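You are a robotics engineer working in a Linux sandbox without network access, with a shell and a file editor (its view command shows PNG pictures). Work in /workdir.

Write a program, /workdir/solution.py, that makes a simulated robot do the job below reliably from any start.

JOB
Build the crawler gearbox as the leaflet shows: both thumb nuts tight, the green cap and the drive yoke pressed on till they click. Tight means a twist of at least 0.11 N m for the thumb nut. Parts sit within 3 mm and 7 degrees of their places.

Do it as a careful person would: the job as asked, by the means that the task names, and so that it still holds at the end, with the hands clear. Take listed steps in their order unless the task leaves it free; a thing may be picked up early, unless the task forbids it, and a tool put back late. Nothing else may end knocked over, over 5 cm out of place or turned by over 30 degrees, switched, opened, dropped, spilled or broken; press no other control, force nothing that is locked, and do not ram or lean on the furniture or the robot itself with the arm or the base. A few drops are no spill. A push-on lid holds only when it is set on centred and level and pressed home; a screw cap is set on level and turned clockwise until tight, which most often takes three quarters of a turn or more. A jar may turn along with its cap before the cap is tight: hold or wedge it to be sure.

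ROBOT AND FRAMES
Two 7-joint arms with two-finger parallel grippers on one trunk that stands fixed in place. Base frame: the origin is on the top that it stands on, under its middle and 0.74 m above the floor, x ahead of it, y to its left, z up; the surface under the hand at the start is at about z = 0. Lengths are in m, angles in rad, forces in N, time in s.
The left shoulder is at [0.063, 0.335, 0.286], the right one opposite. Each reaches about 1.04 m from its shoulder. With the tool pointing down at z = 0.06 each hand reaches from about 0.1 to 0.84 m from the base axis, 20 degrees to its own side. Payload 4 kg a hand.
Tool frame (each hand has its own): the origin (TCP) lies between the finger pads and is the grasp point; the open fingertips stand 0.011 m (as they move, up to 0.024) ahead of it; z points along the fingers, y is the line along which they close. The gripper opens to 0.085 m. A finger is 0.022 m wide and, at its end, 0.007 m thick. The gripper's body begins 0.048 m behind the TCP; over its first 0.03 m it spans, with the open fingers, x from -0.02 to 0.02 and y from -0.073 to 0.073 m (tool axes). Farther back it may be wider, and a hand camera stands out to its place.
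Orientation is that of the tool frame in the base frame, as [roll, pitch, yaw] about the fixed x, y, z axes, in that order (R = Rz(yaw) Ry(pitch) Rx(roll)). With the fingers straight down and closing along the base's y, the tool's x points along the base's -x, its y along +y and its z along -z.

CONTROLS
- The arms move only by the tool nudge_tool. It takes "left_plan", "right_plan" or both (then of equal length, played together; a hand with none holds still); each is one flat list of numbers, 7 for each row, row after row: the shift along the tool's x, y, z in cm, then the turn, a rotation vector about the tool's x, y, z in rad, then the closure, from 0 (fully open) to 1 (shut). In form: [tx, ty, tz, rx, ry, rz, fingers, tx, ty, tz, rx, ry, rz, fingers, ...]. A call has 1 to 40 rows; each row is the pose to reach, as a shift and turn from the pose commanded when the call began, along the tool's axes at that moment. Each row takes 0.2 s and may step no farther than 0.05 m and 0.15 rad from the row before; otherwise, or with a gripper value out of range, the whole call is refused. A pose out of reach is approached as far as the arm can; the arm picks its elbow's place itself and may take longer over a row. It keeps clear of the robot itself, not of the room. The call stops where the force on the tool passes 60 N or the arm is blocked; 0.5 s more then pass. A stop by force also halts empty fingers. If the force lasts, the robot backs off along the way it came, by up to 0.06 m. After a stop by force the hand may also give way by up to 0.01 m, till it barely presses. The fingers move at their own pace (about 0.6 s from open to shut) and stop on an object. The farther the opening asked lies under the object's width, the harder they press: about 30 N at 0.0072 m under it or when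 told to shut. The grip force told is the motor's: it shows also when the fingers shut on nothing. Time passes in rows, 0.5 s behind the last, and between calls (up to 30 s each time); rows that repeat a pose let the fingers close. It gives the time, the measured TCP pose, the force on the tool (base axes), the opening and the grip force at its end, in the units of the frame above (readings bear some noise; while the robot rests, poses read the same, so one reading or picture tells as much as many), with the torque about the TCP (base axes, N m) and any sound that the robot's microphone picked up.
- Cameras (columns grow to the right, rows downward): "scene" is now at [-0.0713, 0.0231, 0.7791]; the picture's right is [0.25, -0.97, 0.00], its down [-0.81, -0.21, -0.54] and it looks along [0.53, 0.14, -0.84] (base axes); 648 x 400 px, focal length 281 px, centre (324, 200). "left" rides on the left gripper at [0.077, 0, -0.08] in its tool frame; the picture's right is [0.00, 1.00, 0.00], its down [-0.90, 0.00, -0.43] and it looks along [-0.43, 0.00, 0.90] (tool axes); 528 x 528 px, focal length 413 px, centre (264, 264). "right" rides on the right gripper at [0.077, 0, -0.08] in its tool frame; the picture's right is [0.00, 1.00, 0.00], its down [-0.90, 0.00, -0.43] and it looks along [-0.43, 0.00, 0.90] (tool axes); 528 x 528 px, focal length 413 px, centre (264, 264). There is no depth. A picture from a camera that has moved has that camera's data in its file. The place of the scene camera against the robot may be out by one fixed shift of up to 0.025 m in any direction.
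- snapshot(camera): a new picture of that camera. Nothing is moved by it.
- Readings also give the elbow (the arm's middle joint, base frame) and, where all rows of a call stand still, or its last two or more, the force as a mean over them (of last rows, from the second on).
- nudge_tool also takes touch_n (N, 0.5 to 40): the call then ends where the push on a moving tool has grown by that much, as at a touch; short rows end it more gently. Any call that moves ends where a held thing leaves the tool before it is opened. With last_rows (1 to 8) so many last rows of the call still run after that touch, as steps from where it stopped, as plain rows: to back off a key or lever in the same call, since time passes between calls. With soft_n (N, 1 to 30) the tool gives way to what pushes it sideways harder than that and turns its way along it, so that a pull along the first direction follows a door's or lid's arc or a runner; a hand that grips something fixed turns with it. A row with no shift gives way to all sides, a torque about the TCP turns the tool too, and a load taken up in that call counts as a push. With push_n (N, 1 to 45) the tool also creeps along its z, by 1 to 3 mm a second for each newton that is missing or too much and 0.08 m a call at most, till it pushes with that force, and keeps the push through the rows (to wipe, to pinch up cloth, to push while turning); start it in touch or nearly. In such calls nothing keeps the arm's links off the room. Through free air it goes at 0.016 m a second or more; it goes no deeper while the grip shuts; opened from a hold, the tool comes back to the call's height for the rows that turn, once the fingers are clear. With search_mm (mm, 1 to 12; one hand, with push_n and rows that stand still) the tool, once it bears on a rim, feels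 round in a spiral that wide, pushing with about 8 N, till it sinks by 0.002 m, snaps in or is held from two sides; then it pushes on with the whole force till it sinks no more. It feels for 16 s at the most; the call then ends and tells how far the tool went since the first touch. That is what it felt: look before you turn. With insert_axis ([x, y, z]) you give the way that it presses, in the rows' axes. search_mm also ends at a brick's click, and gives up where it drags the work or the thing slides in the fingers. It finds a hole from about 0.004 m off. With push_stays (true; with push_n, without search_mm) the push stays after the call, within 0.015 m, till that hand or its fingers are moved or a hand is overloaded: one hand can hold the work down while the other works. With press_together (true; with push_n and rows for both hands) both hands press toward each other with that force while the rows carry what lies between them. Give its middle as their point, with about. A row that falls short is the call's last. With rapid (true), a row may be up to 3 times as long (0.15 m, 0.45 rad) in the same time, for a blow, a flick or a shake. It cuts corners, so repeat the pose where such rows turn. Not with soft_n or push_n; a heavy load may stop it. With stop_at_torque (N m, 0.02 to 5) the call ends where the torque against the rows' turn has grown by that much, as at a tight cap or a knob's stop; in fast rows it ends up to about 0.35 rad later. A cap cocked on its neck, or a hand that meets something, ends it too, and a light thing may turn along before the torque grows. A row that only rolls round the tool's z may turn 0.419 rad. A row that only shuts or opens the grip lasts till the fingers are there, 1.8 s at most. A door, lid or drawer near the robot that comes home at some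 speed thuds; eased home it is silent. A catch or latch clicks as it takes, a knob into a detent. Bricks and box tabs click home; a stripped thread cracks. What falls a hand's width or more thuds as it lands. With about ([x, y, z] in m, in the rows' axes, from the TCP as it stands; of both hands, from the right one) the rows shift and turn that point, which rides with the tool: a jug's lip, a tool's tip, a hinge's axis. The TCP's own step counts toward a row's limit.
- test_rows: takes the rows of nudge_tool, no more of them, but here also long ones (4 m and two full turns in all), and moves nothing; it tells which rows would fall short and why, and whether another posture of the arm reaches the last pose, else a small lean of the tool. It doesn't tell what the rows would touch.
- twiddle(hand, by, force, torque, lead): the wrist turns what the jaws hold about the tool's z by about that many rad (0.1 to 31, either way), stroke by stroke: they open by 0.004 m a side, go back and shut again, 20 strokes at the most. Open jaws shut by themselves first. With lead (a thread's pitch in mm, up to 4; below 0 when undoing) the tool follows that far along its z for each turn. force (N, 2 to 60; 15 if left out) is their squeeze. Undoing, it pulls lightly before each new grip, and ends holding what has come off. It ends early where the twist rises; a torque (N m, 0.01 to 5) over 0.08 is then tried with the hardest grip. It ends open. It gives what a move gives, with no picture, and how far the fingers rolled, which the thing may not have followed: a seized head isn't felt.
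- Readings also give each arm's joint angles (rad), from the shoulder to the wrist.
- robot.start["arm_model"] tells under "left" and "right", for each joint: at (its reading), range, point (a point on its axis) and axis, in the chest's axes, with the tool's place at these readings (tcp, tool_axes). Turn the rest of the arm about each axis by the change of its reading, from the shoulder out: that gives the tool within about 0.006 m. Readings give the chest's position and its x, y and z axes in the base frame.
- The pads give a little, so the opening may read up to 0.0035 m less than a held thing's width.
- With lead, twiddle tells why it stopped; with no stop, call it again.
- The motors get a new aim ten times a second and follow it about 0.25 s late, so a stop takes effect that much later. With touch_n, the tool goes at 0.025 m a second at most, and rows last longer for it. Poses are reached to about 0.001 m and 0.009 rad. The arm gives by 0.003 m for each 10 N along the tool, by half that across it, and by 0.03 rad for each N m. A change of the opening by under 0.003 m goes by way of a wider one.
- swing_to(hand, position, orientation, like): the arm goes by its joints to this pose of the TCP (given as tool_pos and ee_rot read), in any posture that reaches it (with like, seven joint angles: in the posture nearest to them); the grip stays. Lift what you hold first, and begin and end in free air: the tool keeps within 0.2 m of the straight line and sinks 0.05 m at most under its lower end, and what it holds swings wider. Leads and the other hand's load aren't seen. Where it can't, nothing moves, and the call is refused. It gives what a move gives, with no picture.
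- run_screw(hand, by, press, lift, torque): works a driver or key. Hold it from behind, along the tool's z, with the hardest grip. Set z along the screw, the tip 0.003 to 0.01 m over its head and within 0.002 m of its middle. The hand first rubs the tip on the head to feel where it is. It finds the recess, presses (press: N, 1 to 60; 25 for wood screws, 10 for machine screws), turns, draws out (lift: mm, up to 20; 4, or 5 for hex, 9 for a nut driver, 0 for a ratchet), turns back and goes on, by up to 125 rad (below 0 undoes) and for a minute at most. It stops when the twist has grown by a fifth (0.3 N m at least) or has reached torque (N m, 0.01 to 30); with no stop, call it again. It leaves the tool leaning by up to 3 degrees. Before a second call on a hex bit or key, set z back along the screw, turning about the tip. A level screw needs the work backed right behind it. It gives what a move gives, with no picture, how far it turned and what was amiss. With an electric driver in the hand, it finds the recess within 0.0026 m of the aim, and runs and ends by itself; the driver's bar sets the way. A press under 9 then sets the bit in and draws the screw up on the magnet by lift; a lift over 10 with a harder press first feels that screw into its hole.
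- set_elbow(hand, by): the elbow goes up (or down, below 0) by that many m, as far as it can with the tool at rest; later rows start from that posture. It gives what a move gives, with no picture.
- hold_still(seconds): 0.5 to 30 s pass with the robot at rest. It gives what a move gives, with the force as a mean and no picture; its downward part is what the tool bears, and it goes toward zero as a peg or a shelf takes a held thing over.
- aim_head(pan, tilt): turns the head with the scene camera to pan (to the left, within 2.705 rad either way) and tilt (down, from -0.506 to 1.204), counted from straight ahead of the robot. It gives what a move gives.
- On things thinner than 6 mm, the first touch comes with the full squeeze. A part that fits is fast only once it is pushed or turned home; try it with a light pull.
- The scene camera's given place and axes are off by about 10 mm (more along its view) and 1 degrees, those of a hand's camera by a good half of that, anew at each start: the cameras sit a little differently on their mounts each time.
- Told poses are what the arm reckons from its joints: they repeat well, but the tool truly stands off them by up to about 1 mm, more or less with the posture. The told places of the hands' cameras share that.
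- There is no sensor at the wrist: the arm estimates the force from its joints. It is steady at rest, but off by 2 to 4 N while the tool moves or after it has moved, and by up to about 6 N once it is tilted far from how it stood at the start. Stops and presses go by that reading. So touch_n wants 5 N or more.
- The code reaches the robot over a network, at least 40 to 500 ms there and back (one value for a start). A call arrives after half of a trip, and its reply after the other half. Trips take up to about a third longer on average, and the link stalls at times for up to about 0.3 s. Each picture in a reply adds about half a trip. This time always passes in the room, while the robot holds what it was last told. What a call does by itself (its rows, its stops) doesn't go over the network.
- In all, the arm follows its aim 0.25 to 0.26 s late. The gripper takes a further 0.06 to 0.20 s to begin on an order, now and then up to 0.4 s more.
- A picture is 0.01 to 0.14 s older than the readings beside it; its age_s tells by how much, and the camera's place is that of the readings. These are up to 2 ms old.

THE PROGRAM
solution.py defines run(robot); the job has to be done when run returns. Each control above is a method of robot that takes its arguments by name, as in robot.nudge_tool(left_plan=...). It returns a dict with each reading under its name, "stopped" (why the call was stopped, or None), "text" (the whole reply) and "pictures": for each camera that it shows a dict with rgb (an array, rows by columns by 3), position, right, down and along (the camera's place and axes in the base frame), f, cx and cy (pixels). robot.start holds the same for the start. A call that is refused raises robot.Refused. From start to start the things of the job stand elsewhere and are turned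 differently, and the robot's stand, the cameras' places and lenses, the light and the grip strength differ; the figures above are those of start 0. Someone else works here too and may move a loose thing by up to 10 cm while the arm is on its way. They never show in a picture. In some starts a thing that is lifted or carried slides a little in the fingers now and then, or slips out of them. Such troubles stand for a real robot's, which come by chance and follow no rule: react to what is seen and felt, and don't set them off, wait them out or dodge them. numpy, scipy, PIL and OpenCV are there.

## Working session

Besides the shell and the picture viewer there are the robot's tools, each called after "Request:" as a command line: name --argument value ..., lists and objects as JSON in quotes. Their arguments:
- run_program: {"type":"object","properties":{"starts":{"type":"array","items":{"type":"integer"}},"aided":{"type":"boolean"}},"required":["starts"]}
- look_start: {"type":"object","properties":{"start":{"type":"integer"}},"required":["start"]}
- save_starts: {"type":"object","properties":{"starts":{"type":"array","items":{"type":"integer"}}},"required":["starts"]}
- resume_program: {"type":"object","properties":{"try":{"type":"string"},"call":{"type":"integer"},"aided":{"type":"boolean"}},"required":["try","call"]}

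Start 0 reads:
clock: 0.0
left_tool_pos: [0.5006, 0.3772, 0.3549]
left_ee_rot: [3.141, 0.0, 3.141]
left_wrist_force: [0.0, 0.0, 0.0]
left_moment: [0.0, 0.0, 0.0]
left_opening: 0.0851
left_gripper_force: 0.0
left_joint angles: [0.565, 0.431, 1.079, 1.353, -0.377, 1.574, -2.672]
left_elbow: [0.2179, 0.2401, 0.6658]
right_tool_pos: [0.3745, -0.0371, 0.2926]
right_ee_rot: [-3.142, 0.0, -3.141]
right_wrist_force: [0.0, 0.0, 0.0]
right_moment: [0.0, 0.0, 0.0]
right_opening: 0.0851
right_gripper_force: 0.0
right_joint angles: [0.661, 0.311, -0.115, 1.534, 0.037, 1.297, 2.36]
right_elbow: [0.164, -0.2549, 0.6868]
chest position: [-0.0001, -0.0001, 0.2857]
chest axes: [[1.0, 0.0, 0.0], [0.0, 1.0, 0.0], [0.0, 0.0, 1.0]]
head pan, tilt: [0.255, 0.997]
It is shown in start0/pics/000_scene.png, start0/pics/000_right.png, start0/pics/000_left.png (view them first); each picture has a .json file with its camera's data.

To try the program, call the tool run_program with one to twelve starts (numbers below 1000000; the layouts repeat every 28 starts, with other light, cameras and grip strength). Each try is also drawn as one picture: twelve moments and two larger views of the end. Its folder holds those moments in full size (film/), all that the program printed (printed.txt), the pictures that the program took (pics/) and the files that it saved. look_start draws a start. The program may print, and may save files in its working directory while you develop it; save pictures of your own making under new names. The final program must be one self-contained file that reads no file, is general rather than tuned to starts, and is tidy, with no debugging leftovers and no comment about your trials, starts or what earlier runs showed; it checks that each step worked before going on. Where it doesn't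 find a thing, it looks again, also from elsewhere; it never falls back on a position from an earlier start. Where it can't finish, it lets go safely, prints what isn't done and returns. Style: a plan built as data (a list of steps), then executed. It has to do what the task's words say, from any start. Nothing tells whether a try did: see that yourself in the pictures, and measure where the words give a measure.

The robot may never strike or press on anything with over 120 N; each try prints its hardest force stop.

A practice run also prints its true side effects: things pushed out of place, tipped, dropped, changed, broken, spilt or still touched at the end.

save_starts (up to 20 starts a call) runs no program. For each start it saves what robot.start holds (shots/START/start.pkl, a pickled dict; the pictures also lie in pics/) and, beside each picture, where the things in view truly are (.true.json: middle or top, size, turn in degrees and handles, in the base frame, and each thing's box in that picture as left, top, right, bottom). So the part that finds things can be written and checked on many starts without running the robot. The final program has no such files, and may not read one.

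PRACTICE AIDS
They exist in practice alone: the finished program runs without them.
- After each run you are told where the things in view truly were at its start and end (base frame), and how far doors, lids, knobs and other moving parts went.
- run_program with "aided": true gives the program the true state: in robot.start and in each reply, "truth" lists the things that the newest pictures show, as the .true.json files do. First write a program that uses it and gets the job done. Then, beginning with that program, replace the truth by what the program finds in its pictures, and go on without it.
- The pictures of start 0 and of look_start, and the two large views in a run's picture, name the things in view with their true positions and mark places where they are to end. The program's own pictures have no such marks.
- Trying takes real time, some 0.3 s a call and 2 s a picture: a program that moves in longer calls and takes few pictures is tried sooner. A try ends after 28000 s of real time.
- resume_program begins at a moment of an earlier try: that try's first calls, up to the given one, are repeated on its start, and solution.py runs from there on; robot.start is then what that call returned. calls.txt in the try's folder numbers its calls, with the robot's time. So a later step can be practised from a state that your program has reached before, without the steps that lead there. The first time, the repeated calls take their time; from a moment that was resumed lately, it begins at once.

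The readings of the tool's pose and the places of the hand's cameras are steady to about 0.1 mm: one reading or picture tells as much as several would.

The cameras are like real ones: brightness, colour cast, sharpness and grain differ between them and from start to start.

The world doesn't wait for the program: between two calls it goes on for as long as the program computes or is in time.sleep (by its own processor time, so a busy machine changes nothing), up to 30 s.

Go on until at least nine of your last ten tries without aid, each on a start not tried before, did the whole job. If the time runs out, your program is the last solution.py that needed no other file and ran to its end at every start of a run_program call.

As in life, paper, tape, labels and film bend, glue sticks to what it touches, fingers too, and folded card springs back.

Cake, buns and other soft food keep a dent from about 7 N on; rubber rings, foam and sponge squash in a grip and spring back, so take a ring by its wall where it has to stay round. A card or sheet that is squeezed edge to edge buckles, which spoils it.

```bash
cd /workdir; ls -laR . | head -50; for f in start0/pics/*.json; do echo $f; cat $f; echo; done; nproc; free -g; python3 -V
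```

```text
.:
total 16
drwxr-xr-x  4 agent agent 4096 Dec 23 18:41 .
drwxr-xr-x 22 root  root  4096 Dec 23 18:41 ..
drwxr-xr-x  2 agent agent 4096 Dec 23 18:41 pics
drwxr-xr-x  3 agent agent 4096 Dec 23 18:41 start0

./pics:
total 8
drwxr-xr-x 2 agent agent 4096 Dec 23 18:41 .
drwxr-xr-x 4 agent agent 4096 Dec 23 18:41 ..

./start0:
total 12
drwxr-xr-x 3 agent agent 4096 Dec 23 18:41 .
drwxr-xr-x 4 agent agent 4096 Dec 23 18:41 ..
drwxr-xr-x 2 agent agent 4096 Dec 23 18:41 pics

./start0/pics:
total 1056
drwxr-xr-x 2 agent agent   4096 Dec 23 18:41 .
drwxr-xr-x 3 agent agent   4096 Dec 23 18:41 ..
-rw-r--r-- 1 agent agent    190 Jan  1  1970 000_left.json
-rw-r--r-- 1 agent agent 325469 Jan  1  1970 000_left.png
-rw-r--r-- 1 agent agent    195 Jan  1  1970 000_right.json
-rw-r--r-- 1 agent agent 365251 Jan  1  1970 000_right.png
-rw-r--r-- 1 agent agent    198 Jan  1  1970 000_scene.json
-rw-r--r-- 1 agent agent 363397 Jan  1  1970 000_scene.png
start0/pics/000_left.json
{"position": [0.4228, 0.3767, 0.4349], "right": [0.0009, 1.0, 0.0016], "down": [0.9028, -0.0015, 0.43], "along": [0.43, 0.001, -0.9028], "f": 413.1, "cx": 264.0, "cy": 264.0, "age_s": 0.052}
start0/pics/000_right.json
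{"position": [0.298, -0.0371, 0.3723], "right": [0.0007, 1.0, 0.0013], "down": [0.9025, -0.0012, 0.4307], "along": [0.4307, 0.0008, -0.9024], "f": 413.1, "cx": 264.0, "cy": 264.0, "age_s": 0.046}
start0/pics/000_scene.json
{"position": [-0.0713, 0.0231, 0.7791], "right": [0.252, -0.9677, 0.0], "down": [-0.8126, -0.2116, -0.5431], "along": [0.5256, 0.1369, -0.8397], "f": 281.3, "cx": 324.0, "cy": 200.0, "age_s": 0.046}
2
               total        used        free      shared  buff/cache   available
Mem:               3           0           3           0           0           3
Swap:              0           0           0
Python 3.13.15
```

View /workdir/start0/pics/000_scene.png

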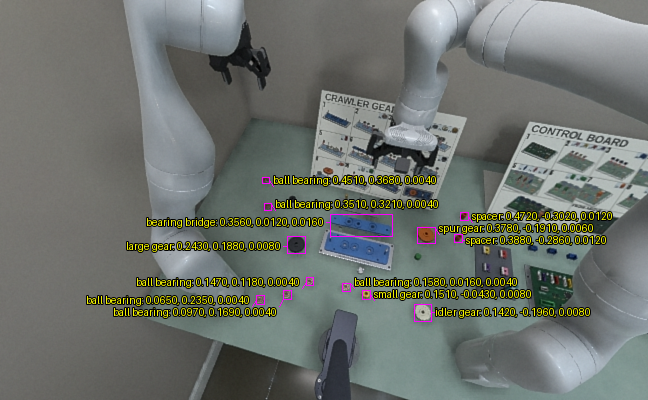

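View /workdir/start0/pics/000_right.png

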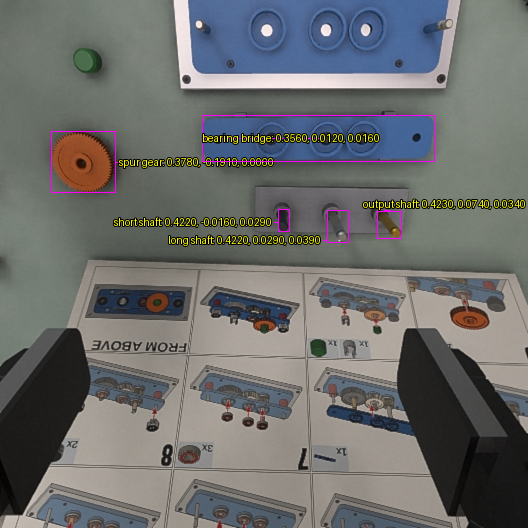

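View /workdir/start0/pics/000_left.png

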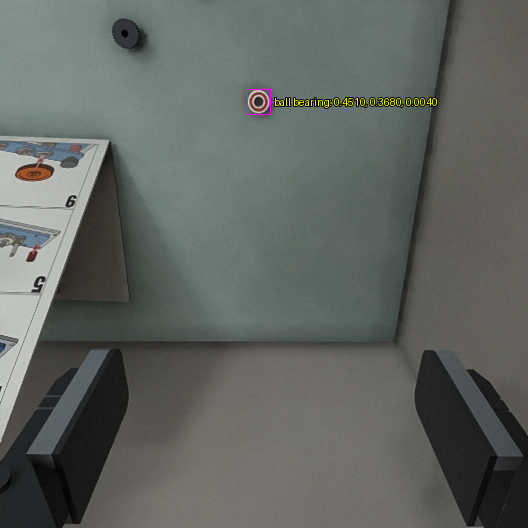

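Request:
save_starts --starts '[0,1,2,3,4,5,6,7,8,9,10,11,12,13]'

```text
shots/0: start.pkl, pics/000_scene.true.json, pics/000_right.true.json, pics/000_left.true.json
shots/1: start.pkl, pics/000_scene.true.json, pics/000_right.true.json, pics/000_left.true.json
shots/2: start.pkl, pics/000_scene.true.json, pics/000_right.true.json, pics/000_left.true.json
shots/3: start.pkl, pics/000_scene.true.json, pics/000_right.true.json, pics/000_left.true.json
shots/4: start.pkl, pics/000_scene.true.json, pics/000_right.true.json, pics/000_left.true.json
shots/5: start.pkl, pics/000_scene.true.json, pics/000_right.true.json, pics/000_left.true.json
shots/6: start.pkl, pics/000_scene.true.json, pics/000_right.true.json, pics/000_left.true.json
shots/7: start.pkl, pics/000_scene.true.json, pics/000_right.true.json, pics/000_left.true.json
shots/8: start.pkl, pics/000_scene.true.json, pics/000_right.true.json, pics/000_left.true.json
shots/9: start.pkl, pics/000_scene.true.json, pics/000_right.true.json, pics/000_left.true.json
shots/10: start.pkl, pics/000_scene.true.json, pics/000_right.true.json, pics/000_left.true.json
shots/11: start.pkl, pics/000_scene.true.json, pics/000_right.true.json, pics/000_left.true.json
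shots/12: start.pkl, pics/000_scene.true.json, pics/000_right.true.json, pics/000_left.true.json
shots/13: start.pkl, pics/000_scene.true.json, pics/000_right.true.json, pics/000_left.true.json
```

Request:
look_start --start 1

```text
clock: 0.0
left_tool_pos: [0.4411, 0.4828, 0.3099]
left_ee_rot: [-3.14, 0.002, -3.141]
left_wrist_force: [0.0, 0.0, 0.0]
left_moment: [0.0, 0.0, 0.0]
left_opening: 0.0851
left_gripper_force: 0.1
left_joint angles: [0.424, 0.393, 1.171, 1.583, -0.368, 1.41, -2.361]
left_elbow: [0.2161, 0.2701, 0.6721]
right_tool_pos: [0.376, -0.0187, 0.3436]
right_ee_rot: [-3.142, 0.0, -3.14]
right_wrist_force: [0.0, 0.0, 0.0]
right_moment: [0.0, 0.0, 0.0]
right_opening: 0.0851
right_gripper_force: 0.0
right_joint angles: [0.78, 0.316, 0.009, 1.36, -0.002, 1.466, 2.37]
right_elbow: [0.1571, -0.2419, 0.6861]
chest position: [-0.0002, 0.0, 0.2859]
chest axes: [[1.0, 0.0, 0.0], [0.0, 1.0, 0.0], [0.0, 0.0, 1.0]]
head pan, tilt: [0.501, 1.121]
pictures: runs/002_start1/pics/000_scene.png, runs/002_start1/pics/000_right.png, runs/002_start1/pics/000_left.png
```

```bash
cd /workdir; ls -R shots/0; for f in shots/0/pics/*.true.json; do echo $f; cat $f; echo; done; python3 -c "
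import pickle
s=pickle.load(open('shots/0/start.pkl','rb'))
for k,v in s.items():
    if k=='pictures':
        for c,p in v.items(): print(c,{a:(b if a!='rgb' else b.shape) for a,b in p.items()})
    else: print(k,repr(v))
"
```

```text
shots/0:
pics
start.pkl

shots/0/pics:
000_left.json
000_left.png
000_left.true.json
000_right.json
000_right.png
000_right.true.json
000_scene.json
000_scene.png
000_scene.true.json
shots/0/pics/000_left.true.json
{"time_s": 0.0, "things": [{"name": "ball bearing", "centre": [0.065, 0.235, 0.004], "size": [0.022, 0.022, 0.007], "yaw": 177.0, "tilt": 0, "foot_top_z": [0.0, 0.007]}, {"name": "ball bearing", "centre": [0.158, 0.016, 0.004], "size": [0.022, 0.022, 0.007], "yaw": 118.0, "tilt": 0, "foot_top_z": [0.0, 0.007]}, {"name": "ball bearing", "centre": [0.451, 0.368, 0.004], "size": [0.022, 0.022, 0.007], "yaw": -44.0, "tilt": 0, "foot_top_z": [0.0, 0.007], "box": [247, 89, 270, 114]}, {"name": "ball bearing", "centre": [0.351, 0.321, 0.004], "size": [0.022, 0.022, 0.007], "yaw": 58.0, "tilt": 0, "foot_top_z": [0.0, 0.007]}, {"name": "ball bearing", "centre": [0.147, 0.118, 0.004], "size": [0.022, 0.022, 0.007], "yaw": 103.0, "tilt": 0, "foot_top_z": [0.0, 0.007]}, {"name": "ball bearing", "centre": [0.097, 0.169, 0.004], "size": [0.022, 0.022, 0.007], "yaw": 50.0, "tilt": 0, "foot_top_z": [0.0, 0.007]}, {"name": "long shaft", "centre": [0.422, 0.029, 0.039], "size": [0.008, 0.008, 0.066], "yaw": -91.0, "tilt": 0, "foot_top_z": [0.006, 0.072]}, {"name": "short shaft", "centre": [0.422, -0.016, 0.029], "size": [0.008, 0.008, 0.045], "yaw": -91.0, "tilt": 0, "foot_top_z": [0.006, 0.051]}, {"name": "output shaft", "centre": [0.423, 0.074, 0.034], "size": [0.008, 0.008, 0.056], "yaw": -91.0, "tilt": 0, "foot_top_z": [0.006, 0.062]}, {"name":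 "small gear", "centre": [0.151, -0.043, 0.008], "size": [0.019, 0.019, 0.015], "yaw": -12.0, "tilt": 0, "foot_top_z": [0.0, 0.015]}, {"name": "idler gear", "centre": [0.142, -0.196, 0.008], "size": [0.039, 0.038, 0.015], "yaw": -34.0, "tilt": 0, "foot_top_z": [0.0, 0.015]}, {"name": "large gear", "centre": [0.243, 0.188, 0.008], "size": [0.049, 0.048, 0.015], "yaw": -24.0, "tilt": 0, "foot_top_z": [0.0, 0.015]}, {"name": "spur gear", "centre": [0.378, -0.191, 0.006], "size": [0.049, 0.048, 0.012], "yaw": -86.0, "tilt": 0, "foot_top_z": [0.0, 0.012]}, {"name": "bearing bridge", "centre": [0.356, 0.012, 0.016], "size": [0.191, 0.034, 0.01], "yaw": -90.0, "tilt": 0, "foot_top_z": [0.011, 0.021]}, {"name": "spacer", "centre": [0.388, -0.286, 0.012], "size": [0.016, 0.015, 0.024], "yaw": 9.0, "tilt": 0, "foot_top_z": [0.0, 0.024]}, {"name": "spacer", "centre": [0.472, -0.302, 0.012], "size": [0.016, 0.015, 0.024], "yaw": -131.0, "tilt": 0, "foot_top_z": [0.0, 0.024]}]}
shots/0/pics/000_right.true.json
{"time_s": 0.0, "things": [{"name": "ball bearing", "centre": [0.065, 0.235, 0.004], "size": [0.022, 0.022, 0.007], "yaw": 177.0, "tilt": 0, "foot_top_z": [0.0, 0.007]}, {"name": "ball bearing", "centre": [0.158, 0.016, 0.004], "size": [0.022, 0.022, 0.007], "yaw": 118.0, "tilt": 0, "foot_top_z": [0.0, 0.007]}, {"name": "ball bearing", "centre": [0.451, 0.368, 0.004], "size": [0.022, 0.022, 0.007], "yaw": -44.0, "tilt": 0, "foot_top_z": [0.0, 0.007]}, {"name": "ball bearing", "centre": [0.351, 0.321, 0.004], "size": [0.022, 0.022, 0.007], "yaw": 58.0, "tilt": 0, "foot_top_z": [0.0, 0.007]}, {"name": "ball bearing", "centre": [0.147, 0.118, 0.004], "size": [0.022, 0.022, 0.007], "yaw": 103.0, "tilt": 0, "foot_top_z": [0.0, 0.007]}, {"name": "ball bearing", "centre": [0.097, 0.169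, 0.004], "size": [0.022, 0.022, 0.007], "yaw": 50.0, "tilt": 0, "foot_top_z": [0.0, 0.007]}, {"name": "long shaft", "centre": [0.422, 0.029, 0.039], "size": [0.008, 0.008, 0.066], "yaw": -91.0, "tilt": 0, "foot_top_z": [0.006, 0.072], "box": [327, 210, 348, 242]}, {"name": "short shaft", "centre": [0.422, -0.016, 0.029], "size": [0.008, 0.008, 0.045], "yaw": -91.0, "tilt": 0, "foot_top_z": [0.006, 0.051], "box": [278, 209, 289, 231]}, {"name": "output shaft", "centre": [0.423, 0.074, 0.034], "size": [0.008, 0.008, 0.056], "yaw": -91.0, "tilt": 0, "foot_top_z": [0.006, 0.062], "box": [377, 211, 401, 238]}, {"name": "small gear", "centre": [0.151, -0.043, 0.008], "size": [0.019, 0.019, 0.015], "yaw": -12.0, "tilt": 0, "foot_top_z": [0.0, 0.015]}, {"name": "idler gear", "centre": [0.142, -0.196, 0.008], "size": [0.039, 0.038, 0.015], "yaw": -34.0, "tilt": 0, "foot_top_z": [0.0, 0.015]}, {"name": "large gear", "centre": [0.243, 0.188, 0.008], "size": [0.049, 0.048, 0.015], "yaw": -24.0, "tilt": 0, "foot_top_z": [0.0, 0.015]}, {"name": "spur gear", "centre": [0.378, -0.191, 0.006], "size": [0.049, 0.048, 0.012], "yaw": -86.0, "tilt": 0, "foot_top_z": [0.0, 0.012], "box": [51, 131, 115, 192]}, {"name": "bearing bridge", "centre": [0.356, 0.012, 0.016], "size": [0.191, 0.034, 0.01], "yaw": -90.0, "tilt": 0, "foot_top_z": [0.011, 0.021], "box": [202, 115, 434, 161]}, {"name": "spacer", "centre": [0.388, -0.286, 0.012], "size": [0.016, 0.015, 0.024], "yaw": 9.0, "tilt": 0, "foot_top_z": [0.0, 0.024]}, {"name": "spacer", "centre": [0.472, -0.302, 0.012], "size": [0.016, 0.015, 0.024], "yaw": -131.0, "tilt": 0, "foot_top_z": [0.0, 0.024]}]}
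shots/0/pics/000_scene.true.json
{"time_s": 0.0, "things": [{"name": "ball bearing", "centre": [0.065, 0.235, 0.004], "size": [0.022, 0.022, 0.007], "yaw": 177.0, "tilt": 0, "foot_top_z": [0.0, 0.007], "box": [256, 295, 264, 304]}, {"name": "ball bearing", "centre": [0.158, 0.016, 0.004], "size": [0.022, 0.022, 0.007], "yaw": 118.0, "tilt": 0, "foot_top_z": [0.0, 0.007], "box": [342, 283, 350, 291]}, {"name": "ball bearing", "centre": [0.451, 0.368, 0.004], "size": [0.022, 0.022, 0.007], "yaw": -44.0, "tilt": 0, "foot_top_z": [0.0, 0.007], "box": [262, 177, 269, 183]}, {"name": "ball bearing", "centre": [0.351, 0.321, 0.004], "size": [0.022, 0.022, 0.007], "yaw": 58.0, "tilt": 0, "foot_top_z": [0.0, 0.007], "box": [264, 203, 271, 210]}, {"name": "ball bearing", "centre": [0.147, 0.118, 0.004], "size": [0.022, 0.022, 0.007], "yaw": 103.0, "tilt": 0, "foot_top_z": [0.0, 0.007], "box": [306, 277, 313, 285]}, {"name": "ball bearing", "centre": [0.097, 0.169, 0.004], "size": [0.022, 0.022, 0.007], "yaw": 50.0, "tilt": 0, "foot_top_z": [0.0, 0.007], "box": [283, 290, 291, 299]}, {"name": "long shaft", "centre": [0.422, 0.029, 0.039], "size": [0.008, 0.008, 0.066], "yaw": -91.0, "tilt": 0, "foot_top_z": [0.006, 0.072]}, {"name": "short shaft", "centre": [0.422, -0.016, 0.029], "size": [0.008, 0.008, 0.045], "yaw": -91.0, "tilt": 0, "foot_top_z": [0.006, 0.051]}, {"name": "output shaft", "centre": [0.423, 0.074, 0.034], "size": [0.008, 0.008, 0.056], "yaw": -91.0, "tilt": 0, "foot_top_z": [0.006, 0.062]}, {"name": "small gear", "centre": [0.151, -0.043, 0.008], "size": [0.019, 0.019, 0.015], "yaw": -12.0, "tilt": 0, "foot_top_z": [0.0, 0.015], "box": [362, 290, 370, 299]}, {"name": "idler gear", "centre": [0.142, -0.196, 0.008], "size": [0.039, 0.038, 0.015], "yaw": -34.0, "tilt":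 0, "foot_top_z": [0.0, 0.015], "box": [414, 304, 431, 321]}, {"name": "large gear", "centre": [0.243, 0.188, 0.008], "size": [0.049, 0.048, 0.015], "yaw": -24.0, "tilt": 0, "foot_top_z": [0.0, 0.015], "box": [287, 236, 305, 253]}, {"name": "spur gear", "centre": [0.378, -0.191, 0.006], "size": [0.049, 0.048, 0.012], "yaw": -86.0, "tilt": 0, "foot_top_z": [0.0, 0.012], "box": [417, 227, 435, 243]}, {"name": "bearing bridge", "centre": [0.356, 0.012, 0.016], "size": [0.191, 0.034, 0.01], "yaw": -90.0, "tilt": 0, "foot_top_z": [0.011, 0.021], "box": [330, 214, 392, 236]}, {"name": "spacer", "centre": [0.388, -0.286, 0.012], "size": [0.016, 0.015, 0.024], "yaw": 9.0, "tilt": 0, "foot_top_z": [0.0, 0.024], "box": [454, 234, 462, 242]}, {"name": "spacer", "centre": [0.472, -0.302, 0.012], "size": [0.016, 0.015, 0.024], "yaw": -131.0, "tilt": 0, "foot_top_z": [0.0, 0.024], "box": [460, 212, 468, 220]}]}
stopped None
text 'clock: 0.0\nleft_tool_pos: [0.5006, 0.3772, 0.3549]\nleft_ee_rot: [3.141, 0.0, 3.141]\nleft_wrist_force: [0.0, 0.0, 0.0]\nleft_moment: [0.0, 0.0, 0.0]\nleft_opening: 0.0851\nleft_gripper_force: 0.0\nleft_joint angles: [0.565, 0.431, 1.079, 1.353, -0.377, 1.574, -2.672]\nleft_elbow: [0.2179, 0.2401, 0.6658]\nright_tool_pos: [0.3745, -0.0371, 0.2926]\nright_ee_rot: [-3.142, 0.0, -3.141]\nright_wrist_force: [0.0, 0.0, 0.0]\nright_moment: [0.0, 0.0, 0.0]\nright_opening: 0.0851\nright_gripper_force: 0.0\nright_joint angles: [0.661, 0.311, -0.115, 1.534, 0.037, 1.297, 2.36]\nright_elbow: [0.164, -0.2549, 0.6868]\nchest position: [-0.0001, -0.0001, 0.2857]\nchest axes: [[1.0, 0.0, 0.0], [0.0, 1.0, 0.0], [0.0, 0.0, 1.0]]\nhead pan, tilt: [0.255, 0.997]'
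clock 0.0
left_tool_pos [0.5006, 0.3772, 0.3549]
left_ee_rot [3.141, 0.0, 3.141]
left_wrist_force [0.0, 0.0, 0.0]
left_moment [0.0, 0.0, 0.0]
left_opening 0.0851
left_gripper_force 0.0
left_joint angles [0.565, 0.431, 1.079, 1.353, -0.377, 1.574, -2.672]
left_elbow [0.2179, 0.2401, 0.6658]
right_tool_pos [0.3745, -0.0371, 0.2926]
right_ee_rot [-3.142, 0.0, -3.141]
right_wrist_force [0.0, 0.0, 0.0]
right_moment [0.0, 0.0, 0.0]
right_opening 0.0851
right_gripper_force 0.0
right_joint angles [0.661, 0.311, -0.115, 1.534, 0.037, 1.297, 2.36]
right_elbow [0.164, -0.2549, 0.6868]
chest position [-0.0001, -0.0001, 0.2857]
chest axes [[1.0, 0.0, 0.0], [0.0, 1.0, 0.0], [0.0, 0.0, 1.0]]
head pan, tilt [0.255, 0.997]
scene {'position': array([-0.0713,  0.0231,  0.7791]), 'right': array([ 0.252 , -0.9677,  0.    ]), 'down': array([-0.8126, -0.2116, -0.5431]), 'along': array([ 0.5256,  0.1369, -0.8397]), 'f': 281.3, 'cx': 324.0, 'cy': 200.0, 'age_s': 0.046, 'rgb': (400, 648, 3)}
right {'position': array([ 0.298 , -0.0371,  0.3723]), 'right': array([7.0e-04, 1.0e+00, 1.3e-03]), 'down': array([ 0.9025, -0.0012,  0.4307]), 'along': array([ 4.307e-01,  8.000e-04, -9.024e-01]), 'f': 413.1, 'cx': 264.0, 'cy': 264.0, 'age_s': 0.046, 'rgb': (528, 528, 3)}
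left {'position': array([0.4228, 0.3767, 0.4349]), 'right': array([9.0e-04, 1.0e+00, 1.6e-03]), 'down': array([ 0.9028, -0.0015,  0.43  ]), 'along': array([ 0.43  ,  0.001 , -0.9028]), 'f': 413.1, 'cx': 264.0, 'cy': 264.0, 'age_s': 0.052, 'rgb': (528, 528, 3)}
arm_model {'left': {'at': [0.56549, 0.43127, 1.07809, 1.3528, -0.37682, 1.57394, -2.6714], 'range': [[-3.05433, 3.05433], [-2.19911, 2.19911], [-3.05433, 3.05433], [0.03491, 2.53073], [-3.05433, 3.05433], [-2.04204, 2.04204], [-3.05433, 3.05433]], 'point': [[0.06, 0.33, -0.1283], [0.0629, 0.3345, 0.0], [0.1406, 0.2928, 0.1911], [0.2175, 0.2404, 0.3799], [0.406, 0.3295, 0.3783], [0.5005, 0.3774, 0.3786], [0.5006, 0.3773, 0.2111]], 'axis': [[0.0, 0.0, -1.0], [0.5358, 0.8443, 0.0], [0.353, -0.224, 0.9084], [-0.4223, 0.8283, 0.3684], [0.8915, 0.453, 0.0033], [-0.453, 0.8915, 0.0004], [0.0, 0.0005, -1.0]], 'slides': [False, False, False, False, False, False, False], 'tcp': [0.5006, 0.3773, 0.0691], 'tool_axes': [[-1.0, 0.0, 0.0], [0.0, 1.0, 0.0005], [0.0, 0.0005, -1.0]]}, 'right': {'at': [0.66235, 0.31119, -0.11606, 1.53467, 0.037, 1.2973, 2.35899], 'range': [[-3.05433, 3.05433], [-2.19911, 2.19911], [-3.05433, 3.05433], [0.03491, 2.53073], [-3.05433, 3.05433], [-2.04204, 2.04204], [-3.05433, 3.05433]], 'point': [[0.06, -0.33, -0.1283], [0.0633, -0.3342, 0.0], [0.118, -0.2997, 0.2003], [0.1644, -0.2555, 0.4008], [0.3022, -0.1094, 0.3449], [0.3744, -0.0373, 0.3163], [0.3744, -0.0371, 0.1489]], 'axis': [[0.0, 0.0, 1.0], [-0.6149, 0.7886, 0.0], [-0.2414, -0.1883, -0.952], [-0.6977, 0.7155, 0.0354], [-0.6828, -0.6791, 0.2695], [-0.7053, 0.7089, -0.0002], [-0.0006, -0.0003, 1.0]], 'slides': [False, False, False, False, False, False, False], 'tcp': [0.3745, -0.0371, 0.0068], 'tool_axes': [[-1.0, -0.0003, -0.0006], [-0.0003, 1.0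, 0.0003], [0.0006, 0.0003, -1.0]]}}
```

View /workdir/runs/002_start1/pics/000_scene.png

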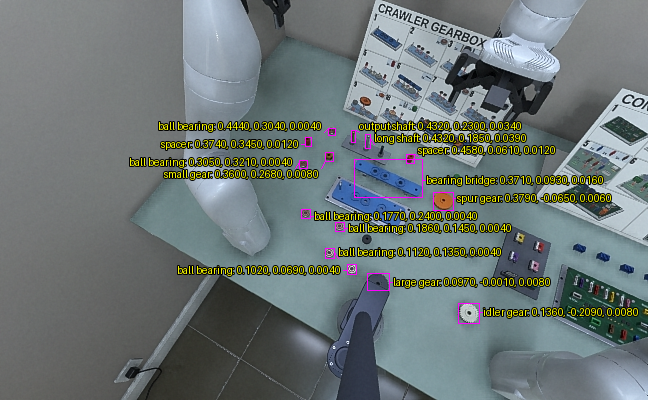

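```bash
cd /workdir; cat > montage.py <<'E'
import sys
from PIL import Image
def montage(files,out,cols,scale=1.0,crop=None):
    ims=[Image.open(f).convert('RGB') for f in files]
    if crop: ims=[i.crop(crop) for i in ims]
    ims=[i.resize((int(i.width*scale),int(i.height*scale)),Image.LANCZOS) for i in ims]
    w=max(i.width for i in ims);h=max(i.height for i in ims)
    rows=(len(ims)+cols-1)//cols
    M=Image.new('RGB',(w*cols,h*rows))
    for k,i in enumerate(ims): M.paste(i,((k%cols)*w,(k//cols)*h))
    M.save(out)
if __name__=='__main__':
    montage(sys.argv[4:],sys.argv[1],int(sys.argv[2]),float(sys.argv[3]))
E
python3 montage.py /tmp/m.png 3 1 shots/{2,3,4,5,6,7,8,9,10}/pics/000_scene.png
python3 - <<'E'
import json,pickle
for s in range(14):
    t=json.load(open(f'/workdir/shots/{s}/pics/000_scene.true.json'))['things']
    st=pickle.load(open(f'/workdir/shots/{s}/start.pkl','rb'))
    print(s,st['left_tool_pos'],st['right_tool_pos'],st['chest position'], round(st['pictures']['right']['f']),round(st['pictures']['left']['f']),round(st['pictures']['scene']['f']))
    print('   ',' '.join(f"{x['name'][:3]}{x['name'].split()[-1][0]}({x['centre'][0]*100:.0f},{x['centre'][1]*100:.0f}" + (f",y{x['yaw']:.0f}" if 'bridge' in x['name'] else '')+(f",T{x['tilt']}" if x['tilt'] else '')+")" for x in t))
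E
```

```text
0 [0.5006, 0.3772, 0.3549] [0.3745, -0.0371, 0.2926] [-0.0001, -0.0001, 0.2857] 413 413 281
    balb(6,24) balb(16,2) balb(45,37) balb(35,32) balb(15,12) balb(10,17) lons(42,3) shos(42,-2) outs(42,7) smag(15,-4) idlg(14,-20) larg(24,19) spug(38,-19) beab(36,1,y-90) spas(39,-29) spas(47,-30)
1 [0.4411, 0.4828, 0.3099] [0.376, -0.0187, 0.3436] [-0.0002, 0.0, 0.2859] 413 413 320
    balb(10,7) balb(44,30) balb(30,32) balb(18,24) balb(11,14) balb(19,14) lons(43,18) shos(43,14) outs(43,23) smag(36,27) idlg(14,-21) larg(10,-0) spug(38,-6) beab(37,9,y-90) spas(46,6) spas(37,34)
2 [0.3877, 0.2468, 0.3629] [0.4386, -0.1378, 0.3507] [-0.0002, 0.0001, 0.2857] 413 413 258
    balb(38,-10) balb(13,2) balb(6,14) balb(26,14) balb(35,26) balb(15,7) lons(38,4) shos(38,-1) outs(38,8) smag(15,-9) idlg(22,-28) larg(5,-22) spug(31,-27) beab(31,-8,y-89) spas(5,-7) spas(11,-9)
3 [0.3825, 0.4557, 0.3686] [0.3725, 0.0526, 0.3173] [-0.0001, -0.0001, 0.2856] 413 413 273
    balb(5,18) balb(18,28) balb(-0,8) balb(38,-2) balb(20,20) balb(13,2) lons(38,14) shos(37,9) outs(39,18) smag(15,-5) idlg(38,-25) larg(25,-18) spug(6,-8) beab(32,-5,y-91) spas(41,-9) spas(41,-19)
4 [0.4752, 0.5046, 0.3612] [0.3752, -0.0286, 0.276] [-0.0001, 0.0001, 0.2859] 413 413 273
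    balb(7,-6) balb(22,28) balb(14,1) balb(31,17) balb(34,32) balb(20,23) lons(38,7) shos(38,2) outs(37,11) smag(12,-4) idlg(34,-11) larg(11,12) spug(8,-22) beab(31,5,y-90) spas(38,19) spas(28,-10)
5 [0.4167, 0.1953, 0.3112] [0.4356, -0.1481, 0.3163] [0.0001, 0.0, 0.2859] 413 413 274
    balb(26,6) balb(39,6) balb(29,19) balb(16,-7) balb(12,13) balb(18,30) lons(47,0) shos(47,-4) outs(47,5) smag(35,-22) idlg(44,-37) larg(18,-26) spug(43,-25) beab(40,-7,y-96) spas(27,-37) thun(42,16)
6 [0.3961, 0.2335, 0.3414] [0.4359, -0.1472, 0.2941] [0.0, 0.0001, 0.2858] 413 413 317
    balb(27,14) balb(24,36) balb(35,22) balb(37,14) balb(16,1) balb(15,10) lons(40,-2) shos(40,-6) outs(40,3) smag(44,-30) idlg(36,-26) larg(41,-18) spug(27,-24) beab(33,-7,y-86) spas(30,21) spas(16,-24)
7 [0.3791, 0.2597, 0.3114] [0.3749, -0.0284, 0.3385] [0.0, 0.0, 0.2859] 413 413 252
    balb(20,17) balb(12,7) balb(12,-1) balb(32,12) balb(19,28) balb(44,-6) lons(38,3) shos(38,-1) outs(39,8) smag(17,-23) idlg(38,-8) larg(12,-10) spug(27,-24) beab(32,-8,y-93) spas(43,16) spas(4,-12)
8 [0.4048, 0.2188, 0.3532] [0.3614, -0.1038, 0.359] [0.0001, -0.0001, 0.2858] 413 413 307
    balb(17,4) balb(27,34) balb(36,17) balb(43,19) balb(32,26) balb(43,32) lons(46,8) shos(46,3) outs(47,12) smag(16,-1) idlg(37,-24) larg(19,-34) spug(50,-28) beab(38,1,y-77) spas(47,-11) spas(43,25)
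9 [0.4434, 0.1178, 0.3369] [0.4288, -0.1654, 0.3664] [-0.0, 0.0001, 0.2858] 413 413 258
    balb(21,-19) balb(13,3) balb(41,-17) balb(36,18) balb(44,10) balb(13,14) lons(38,4) shos(37,-1) outs(38,8) smag(15,-19) idlg(42,-9) larg(28,-23) spug(19,-33) beab(31,-4,y-92) spas(49,-24) spas(34,-16)
10 [0.541, 0.0505, 0.3047] [0.5368, -0.4607, 0.2699] [-0.0, -0.0001, 0.2857] 413 413 270
    balb(41,-17) balb(42,15) balb(22,0) balb(17,3) balb(16,-12) balb(28,7) lons(45,2) shos(44,-2) outs(46,6) smag(13,-20) idlg(24,-37) larg(15,-4) spug(32,-30) beab(36,-10,y-90) spas(25,-24) spas(20,7)
11 [0.4988, 0.3124, 0.3235] [0.4459, -0.1114, 0.3019] [-0.0001, 0.0, 0.2859] 413 413 293
    balb(30,14) balb(25,22) balb(47,-5) balb(43,18) balb(41,-10) balb(15,5) lons(42,6) shos(42,2) outs(42,11) smag(13,-14) idlg(18,-20) larg(35,-16) spug(5,-14) beab(36,0,y-90) spas(45,30) spas(48,13)
12 [0.4346, 0.1513, 0.2959] [0.3602, -0.1079, 0.3581] [0.0, 0.0, 0.2858] 413 413 292
    balb(16,-9) balb(22,26) balb(19,12) balb(30,16) balb(12,-5) balb(44,31) lons(44,7) shos(44,2) outs(43,11) smag(37,18) idlg(15,-23) larg(15,5) spug(17,-14) beab(37,-2,y-88) spas(30,-20) spas(43,-24)
13 [0.3983, 0.2298, 0.3431] [0.4485, -0.1016, 0.286] [0.0001, 0.0001, 0.2859] 413 413 322
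    balb(27,18) balb(33,16) balb(15,8) balb(19,21) balb(27,27) balb(4,25) lons(39,2) shos(38,-3) outs(40,6) smag(30,-25) idlg(28,-19) larg(18,-24) spug(43,-30) beab(31,-5,y-90) spas(28,14) spas(33,-17)
```

View /tmp/m.png

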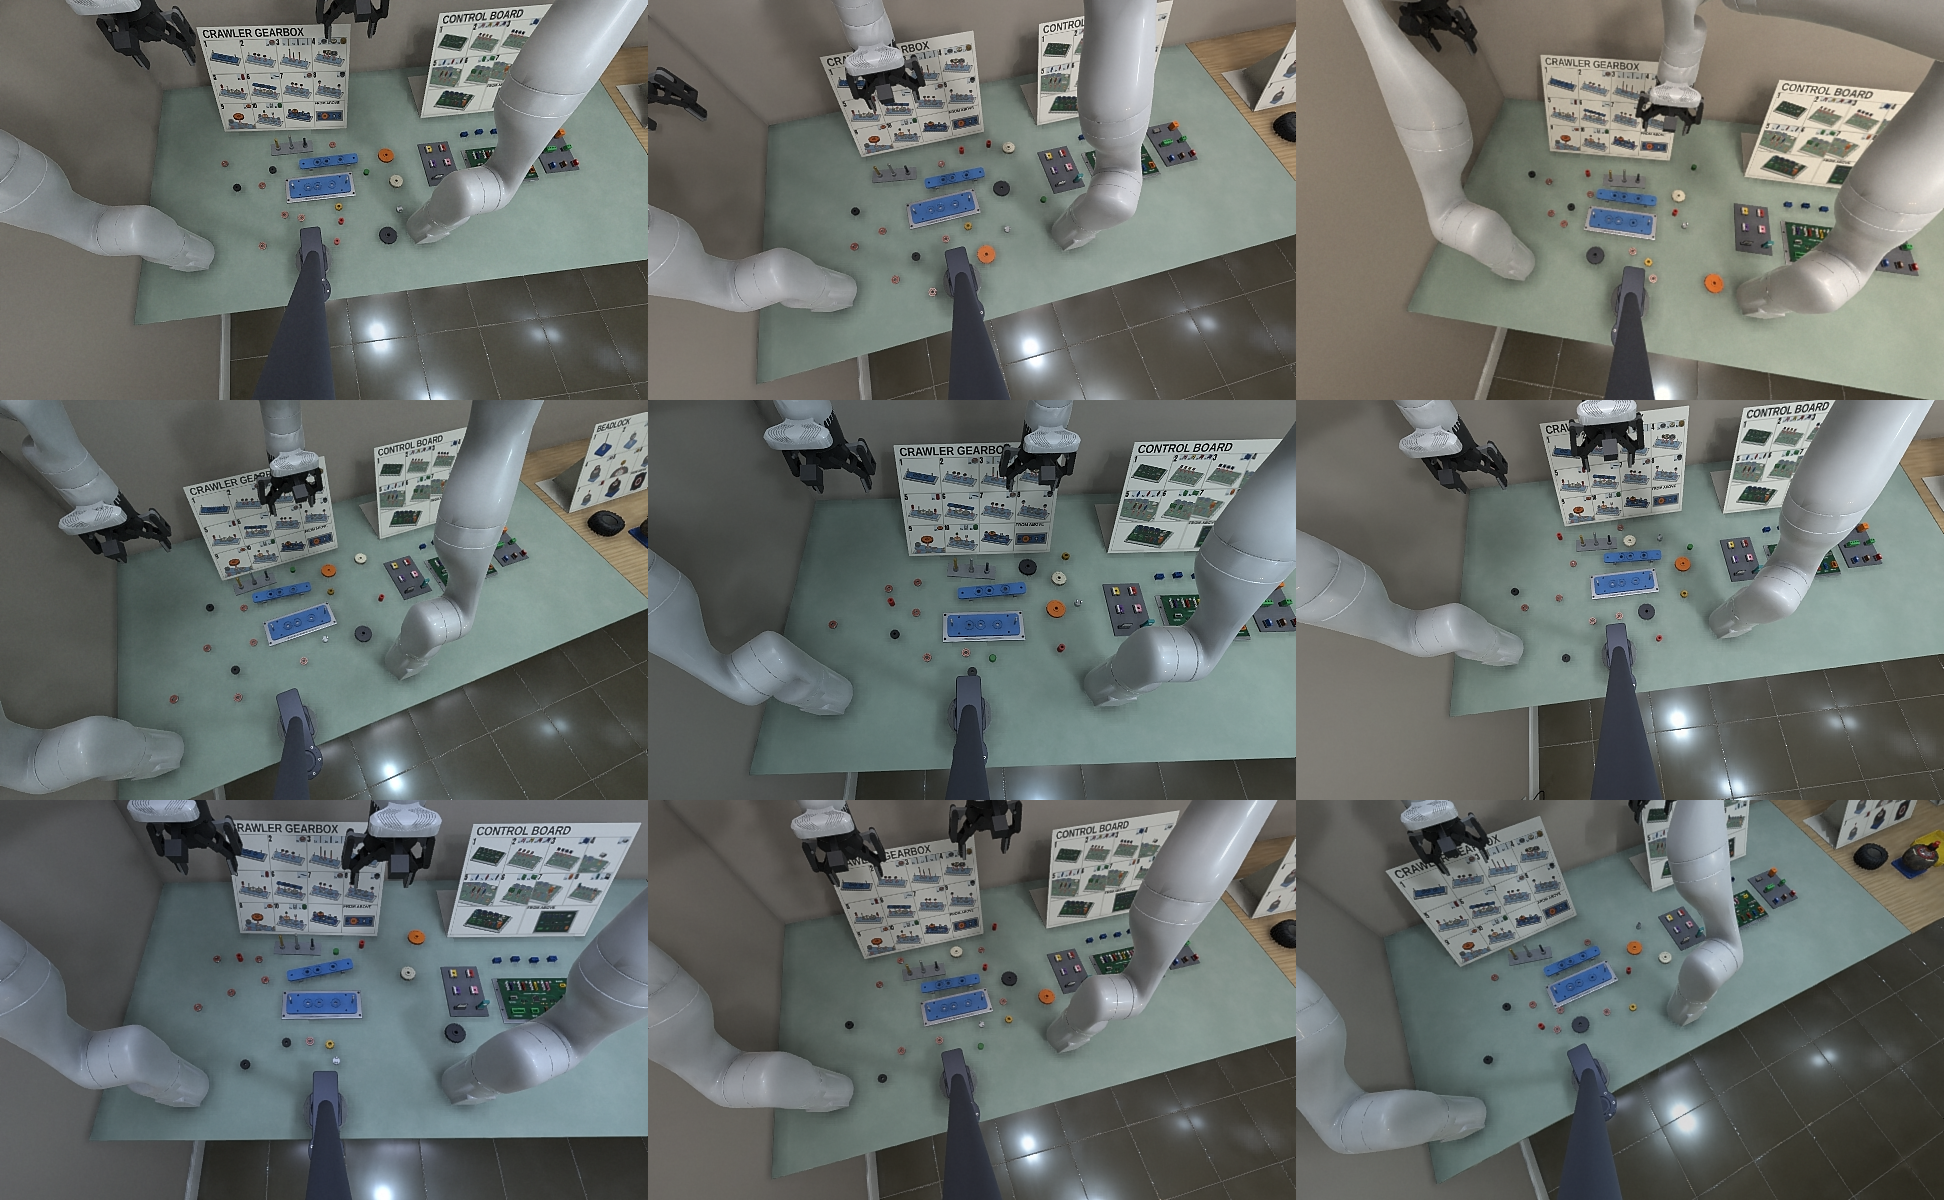

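```bash
cd /workdir; cat > lib0.py <<'E'
import numpy as np, json
from scipy.spatial.transform import Rotation as Rot
def ray(p,u,v):
    d=np.array(p['along'])+np.array(p['right'])*(u-p['cx'])/p['f']+np.array(p['down'])*(v-p['cy'])/p['f']
    return d/np.linalg.norm(d)
def onz(p,u,v,z):
    d=ray(p,u,v);o=np.array(p['position']);return o+d*(z-o[2])/d[2]
def proj(p,X):
    d=np.asarray(X,float)-np.array(p['position']);w=d@np.array(p['along'])
    return np.stack([p['cx']+p['f']*(d@np.array(p['right']))/w,p['cy']+p['f']*(d@np.array(p['down']))/w],-1)
def tri(obs):
    A=np.zeros((3,3));b=np.zeros(3)
    for p,u,v in obs:
        d=ray(p,u,v);M=np.eye(3)-np.outer(d,d);A+=M;b+=M@np.array(p['position'])
    return np.linalg.solve(A,b)
E
python3 - <<'E'
import sys;sys.path.insert(0,'/workdir')
from lib0 import *
R=json.load(open('/workdir/start0/pics/000_right.json'));S=json.load(open('/workdir/start0/pics/000_scene.json'));L=json.load(open('/workdir/start0/pics/000_left.json'))
print(onz(R,88,262,0),onz(R,515,274,0),onz(L,110,140,0),onz(L,130,302,0))
for z in (0.15,0.2,0.25,0.3): print(onz(S,321,90,z),onz(S,467,117,z))
for u,v in((180,88),(447,88)): print(onz(R,u,v,0.003))
for u,v in((267,31),(326,31),(367,31)): print(onz(R,u,v,0.01))
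print(onz(R,88,60,0.01))
E
```

```text
[ 0.47325415 -0.21202867  0.        ] [0.48723318 0.21705277 0.        ] [0.48963612 0.22028264 0.        ] [0.68096859 0.21381239 0.        ]
[0.77175112 0.25371526 0.15      ] [ 0.75595571 -0.24781554  0.15      ]
[0.70474658 0.23538628 0.2       ] [ 0.69020657 -0.22628354  0.2       ]
[0.63774204 0.2170573  0.25      ] [ 0.62445743 -0.20475155  0.25      ]
[0.5707375  0.19872832 0.3       ] [ 0.55870828 -0.18321956  0.3       ]
[ 0.31365729 -0.10579084  0.003     ]
[0.31382336 0.11408197 0.003     ]
[ 0.27322167 -0.03433558  0.01      ]
[0.27324928 0.01085147 0.01      ]
[0.27326848 0.04226127 0.01      ]
[ 0.29303879 -0.1750043   0.01      ]
```

```bash
cd /workdir; cat > solution.py <<'E'
import numpy as np, json, pickle
from scipy.spatial.transform import Rotation as Rot
from PIL import Image

def down(yaw=0.0,pitch=0.0):
    return Rot.from_euler('z',yaw).as_matrix()@Rot.from_euler('y',-pitch).as_matrix()@np.diag([-1.,1,-1])
class Arm:
    def __init__(s,robot,side):
        s.r=robot;s.side=side;s.last=robot.start
        s.p=np.array(robot.start[side+'_tool_pos']);s.R=Rot.from_euler('xyz',robot.start[side+'_ee_rot']).as_matrix();s.g=0
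    def go(s,p,R=None,g=None,**kw):
        R=s.R if R is None else R; g=s.g if g is None else g
        d=s.R.T@(np.array(p)-s.p); w=Rot.from_matrix(s.R.T@R).as_rotvec()
        n=int(max(1,np.ceil(np.linalg.norm(d)/0.04),np.ceil(np.linalg.norm(w)/0.14)))
        rows=[]
        for i in range(1,n+1): rows+=list(d*100*i/n)+list(w*i/n)+[g]
        r=s.r.nudge_tool(**{s.side+'_plan':[float(x) for x in rows]},**kw)
        s.p=np.array(p,float);s.R=R;s.g=g;s.last=r
        print(s.side,np.round(p,4),r[s.side+'_tool_pos'],r[s.side+'_ee_rot'],r['stopped'],list(r['pictures']),r['clock'])
        return r
def run(robot):
    A=Arm(robot,'right');L=Arm(robot,'left')
    L.go([0.35,0.45,0.36])
    r=A.go([0.30,0,0.33],down(0,0))
    print(r['text'])
    print(robot.snapshot(camera='right')['text'])
    R=down(0,0.75)
    for z in (0.26,0.19,0.12):
        for y in (0.12,0,-0.12):
            cam=np.array([0.31+(z-0.12)*0.35,y,z+0.03])
            A.go(cam-R@np.array([0.077,0,-0.08]),R)
            robot.snapshot(camera='right')
    A.go([0.3,0,0.2],down())
    robot.snapshot(camera='right')
    robot.snapshot(camera='scene')
E
```

```text
(no output)
```

Request:
run_program --starts '[0]' --aided true

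```text
start 0: the program ran to its end; ended at 29 s after 24 calls; force stops 0; side effects: none; picture: runs/003_start0/film.png
truly, at the start (base frame, m): ball bearing middle [0.065, 0.235, 0.004], turned 177.0 degrees; ball bearing middle [0.158, 0.016, 0.004], turned 118.0 degrees; ball bearing middle [0.451, 0.368, 0.004], turned -44.0 degrees; ball bearing middle [0.351, 0.321, 0.004], turned 58.0 degrees; ball bearing middle [0.147, 0.118, 0.004], turned 103.0 degrees; ball bearing middle [0.097, 0.169, 0.004], turned 50.0 degrees; long shaft middle [0.422, 0.029, 0.039], turned -91.0 degrees; short shaft middle [0.422, -0.016, 0.029], turned -91.0 degrees; output shaft middle [0.423, 0.074, 0.034], turned -91.0 degrees; small gear middle [0.151, -0.043, 0.008], turned -12.0 degrees; idler gear middle [0.142, -0.196, 0.008], turned -34.0 degrees; large gear middle [0.243, 0.188, 0.008], turned -24.0 degrees; spur gear middle [0.378, -0.191, 0.006], turned -86.0 degrees; bearing bridge middle [0.356, 0.012, 0.016], turned -90.0 degrees; spacer middle [0.388, -0.286, 0.012], turned 9.0 degrees; spacer middle [0.472, -0.302, 0.012], turned -131.0 degrees
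truly, at the end (base frame, m): ball bearing middle [0.065, 0.235, 0.004], turned 177.0 degrees; ball bearing middle [0.158, 0.016, 0.004], turned 118.0 degrees; ball bearing middle [0.451, 0.368, 0.004], turned -44.0 degrees; ball bearing middle [0.351, 0.321, 0.004], turned 58.0 degrees; ball bearing middle [0.147, 0.118, 0.004], turned 103.0 degrees; ball bearing middle [0.097, 0.169, 0.004], turned 50.0 degrees; long shaft middle [0.422, 0.029, 0.039], turned -91.0 degrees; short shaft middle [0.422, -0.016, 0.029], turned -91.0 degrees; output shaft middle [0.423, 0.074, 0.034], turned -91.0 degrees; small gear middle [0.151, -0.043, 0.008], turned -12.0 degrees; idler gear middle [0.142, -0.196, 0.008], turned -34.0 degrees; large gear middle [0.243, 0.188, 0.008], turned -24.0 degrees; spur gear middle [0.378, -0.191, 0.006], turned -86.0 degrees; bearing bridge middle [0.356, 0.012, 0.016], turned -90.0 degrees; spacer middle [0.388, -0.286, 0.012], turned 9.0 degrees; spacer middle [0.472, -0.302, 0.012], turned -131.0 degrees
left [0.35 0.45 0.36] [0.3499, 0.4501, 0.3595] [-3.14, 0.003, 3.139] None [] 1.7
right [0.3  0.   0.33] [0.2992, 0.0001, 0.33] [-3.141, 0.004, -3.142] None [] 3.0
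clock: 3.0
left_tool_pos: [0.3502, 0.45, 0.3598]
left_ee_rot: [3.14, 0.0, 3.142]
left_wrist_force: [1.4, -0.3, -0.3]
left_moment: [-0.01, 0.17, -0.12]
left_opening: 0.0851
left_gripper_force: 0.1
left_joint angles: [0.785, -0.052, 1.145, 1.71, 0.049, 1.452, -2.787]
left_elbow: [0.055, 0.3479, 0.7059]
right_tool_pos: [0.2992, 0.0001, 0.33]
right_ee_rot: [-3.141, 0.004, -3.142]
right_wrist_force: [0.4, 0.2, 0.4]
right_moment: [0.23, 0.01, 0.02]
right_opening: 0.0851
right_gripper_force: 0.1
right_joint angles: [0.801, 0.243, -0.183, 1.51, 0.047, 1.393, 2.152]
right_elbow: [0.1331, -0.262, 0.695]
right joints allow a turn about the tool's z of: [5.411, -1.047]
chest position: [-0.0001, -0.0001, 0.2857]
chest axes: [[1.0, 0.0, 0.0], [0.0, 1.0, 0.0], [0.0, 0.0, 1.0]]
head pan, tilt: [0.255, 0.997]
taken
right [0.4699 0.12   0.284 ] [0.4701, 0.1196, 0.2841] [-3.135, 0.745, 3.141] None [] 5.5
right [0.4699 0.     0.284 ] [0.4693, -0.0007, 0.2842] [3.14, 0.753, -3.141] None [] 7.4
right [ 0.4699 -0.12    0.284 ] [0.4698, -0.1201, 0.2842] [3.138, 0.753, 3.14] None [] 9.4
right [0.4454 0.12   0.214 ] [0.4461, 0.1194, 0.2143] [3.142, 0.753, 3.14] None [] 12.8
right [0.4454 0.     0.214 ] [0.4451, 0.0005, 0.2136] [3.142, 0.753, -3.141] None [] 15.4
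right [ 0.4454 -0.12    0.214 ] [0.4446, -0.1202, 0.2136] [3.138, 0.753, -3.141] None [] 17.2
right [0.4209 0.12   0.144 ] [0.4217, 0.1195, 0.1447] [3.142, 0.753, -3.141] None [] 20.6
right [0.4209 0.     0.144 ] [0.421, 0.0008, 0.144] [3.142, 0.753, -3.141] None [] 23.2
right [ 0.4209 -0.12    0.144 ] [0.42, -0.1194, 0.1445] [3.138, 0.753, -3.141] None [] 25.0
right [0.3 0.  0.2] [0.2994, 0.0012, 0.201] [3.14, 0.003, -3.14] None [] 28.3
```

```bash
cd /workdir; ls runs/003_start0 runs/003_start0/pics; cat runs/003_start0/calls.txt | head -8 | cut -c1-250; python3 montage.py /tmp/m.png 3 1 $(ls runs/003_start0/pics/*right.png | sed -n 3,11p); python3 -c "
from PIL import Image
Image.open('/tmp/m.png').rotate(180).save('/tmp/m.png')"
```

```text
runs/003_start0:
calls.txt
film
film.png
pics
printed.txt
solution.py

runs/003_start0/pics:
000_left.json
000_left.png
000_right.json
000_right.png
000_scene.json
000_scene.png
003_right.json
003_right.png
006_right.json
006_right.png
008_right.json
008_right.png
010_right.json
010_right.png
013_right.json
013_right.png
015_right.json
015_right.png
017_right.json
017_right.png
020_right.json
020_right.png
022_right.json
022_right.png
024_right.json
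024_right.png
027_right.json
027_right.png
028_scene.json
028_scene.png
1 1.7 s nudge_tool
2 3.0 s nudge_tool
3 3.4 s snapshot
4 5.5 s nudge_tool
5 5.8 s snapshot
6 7.4 s nudge_tool
7 7.7 s snapshot
8 9.4 s nudge_tool
```

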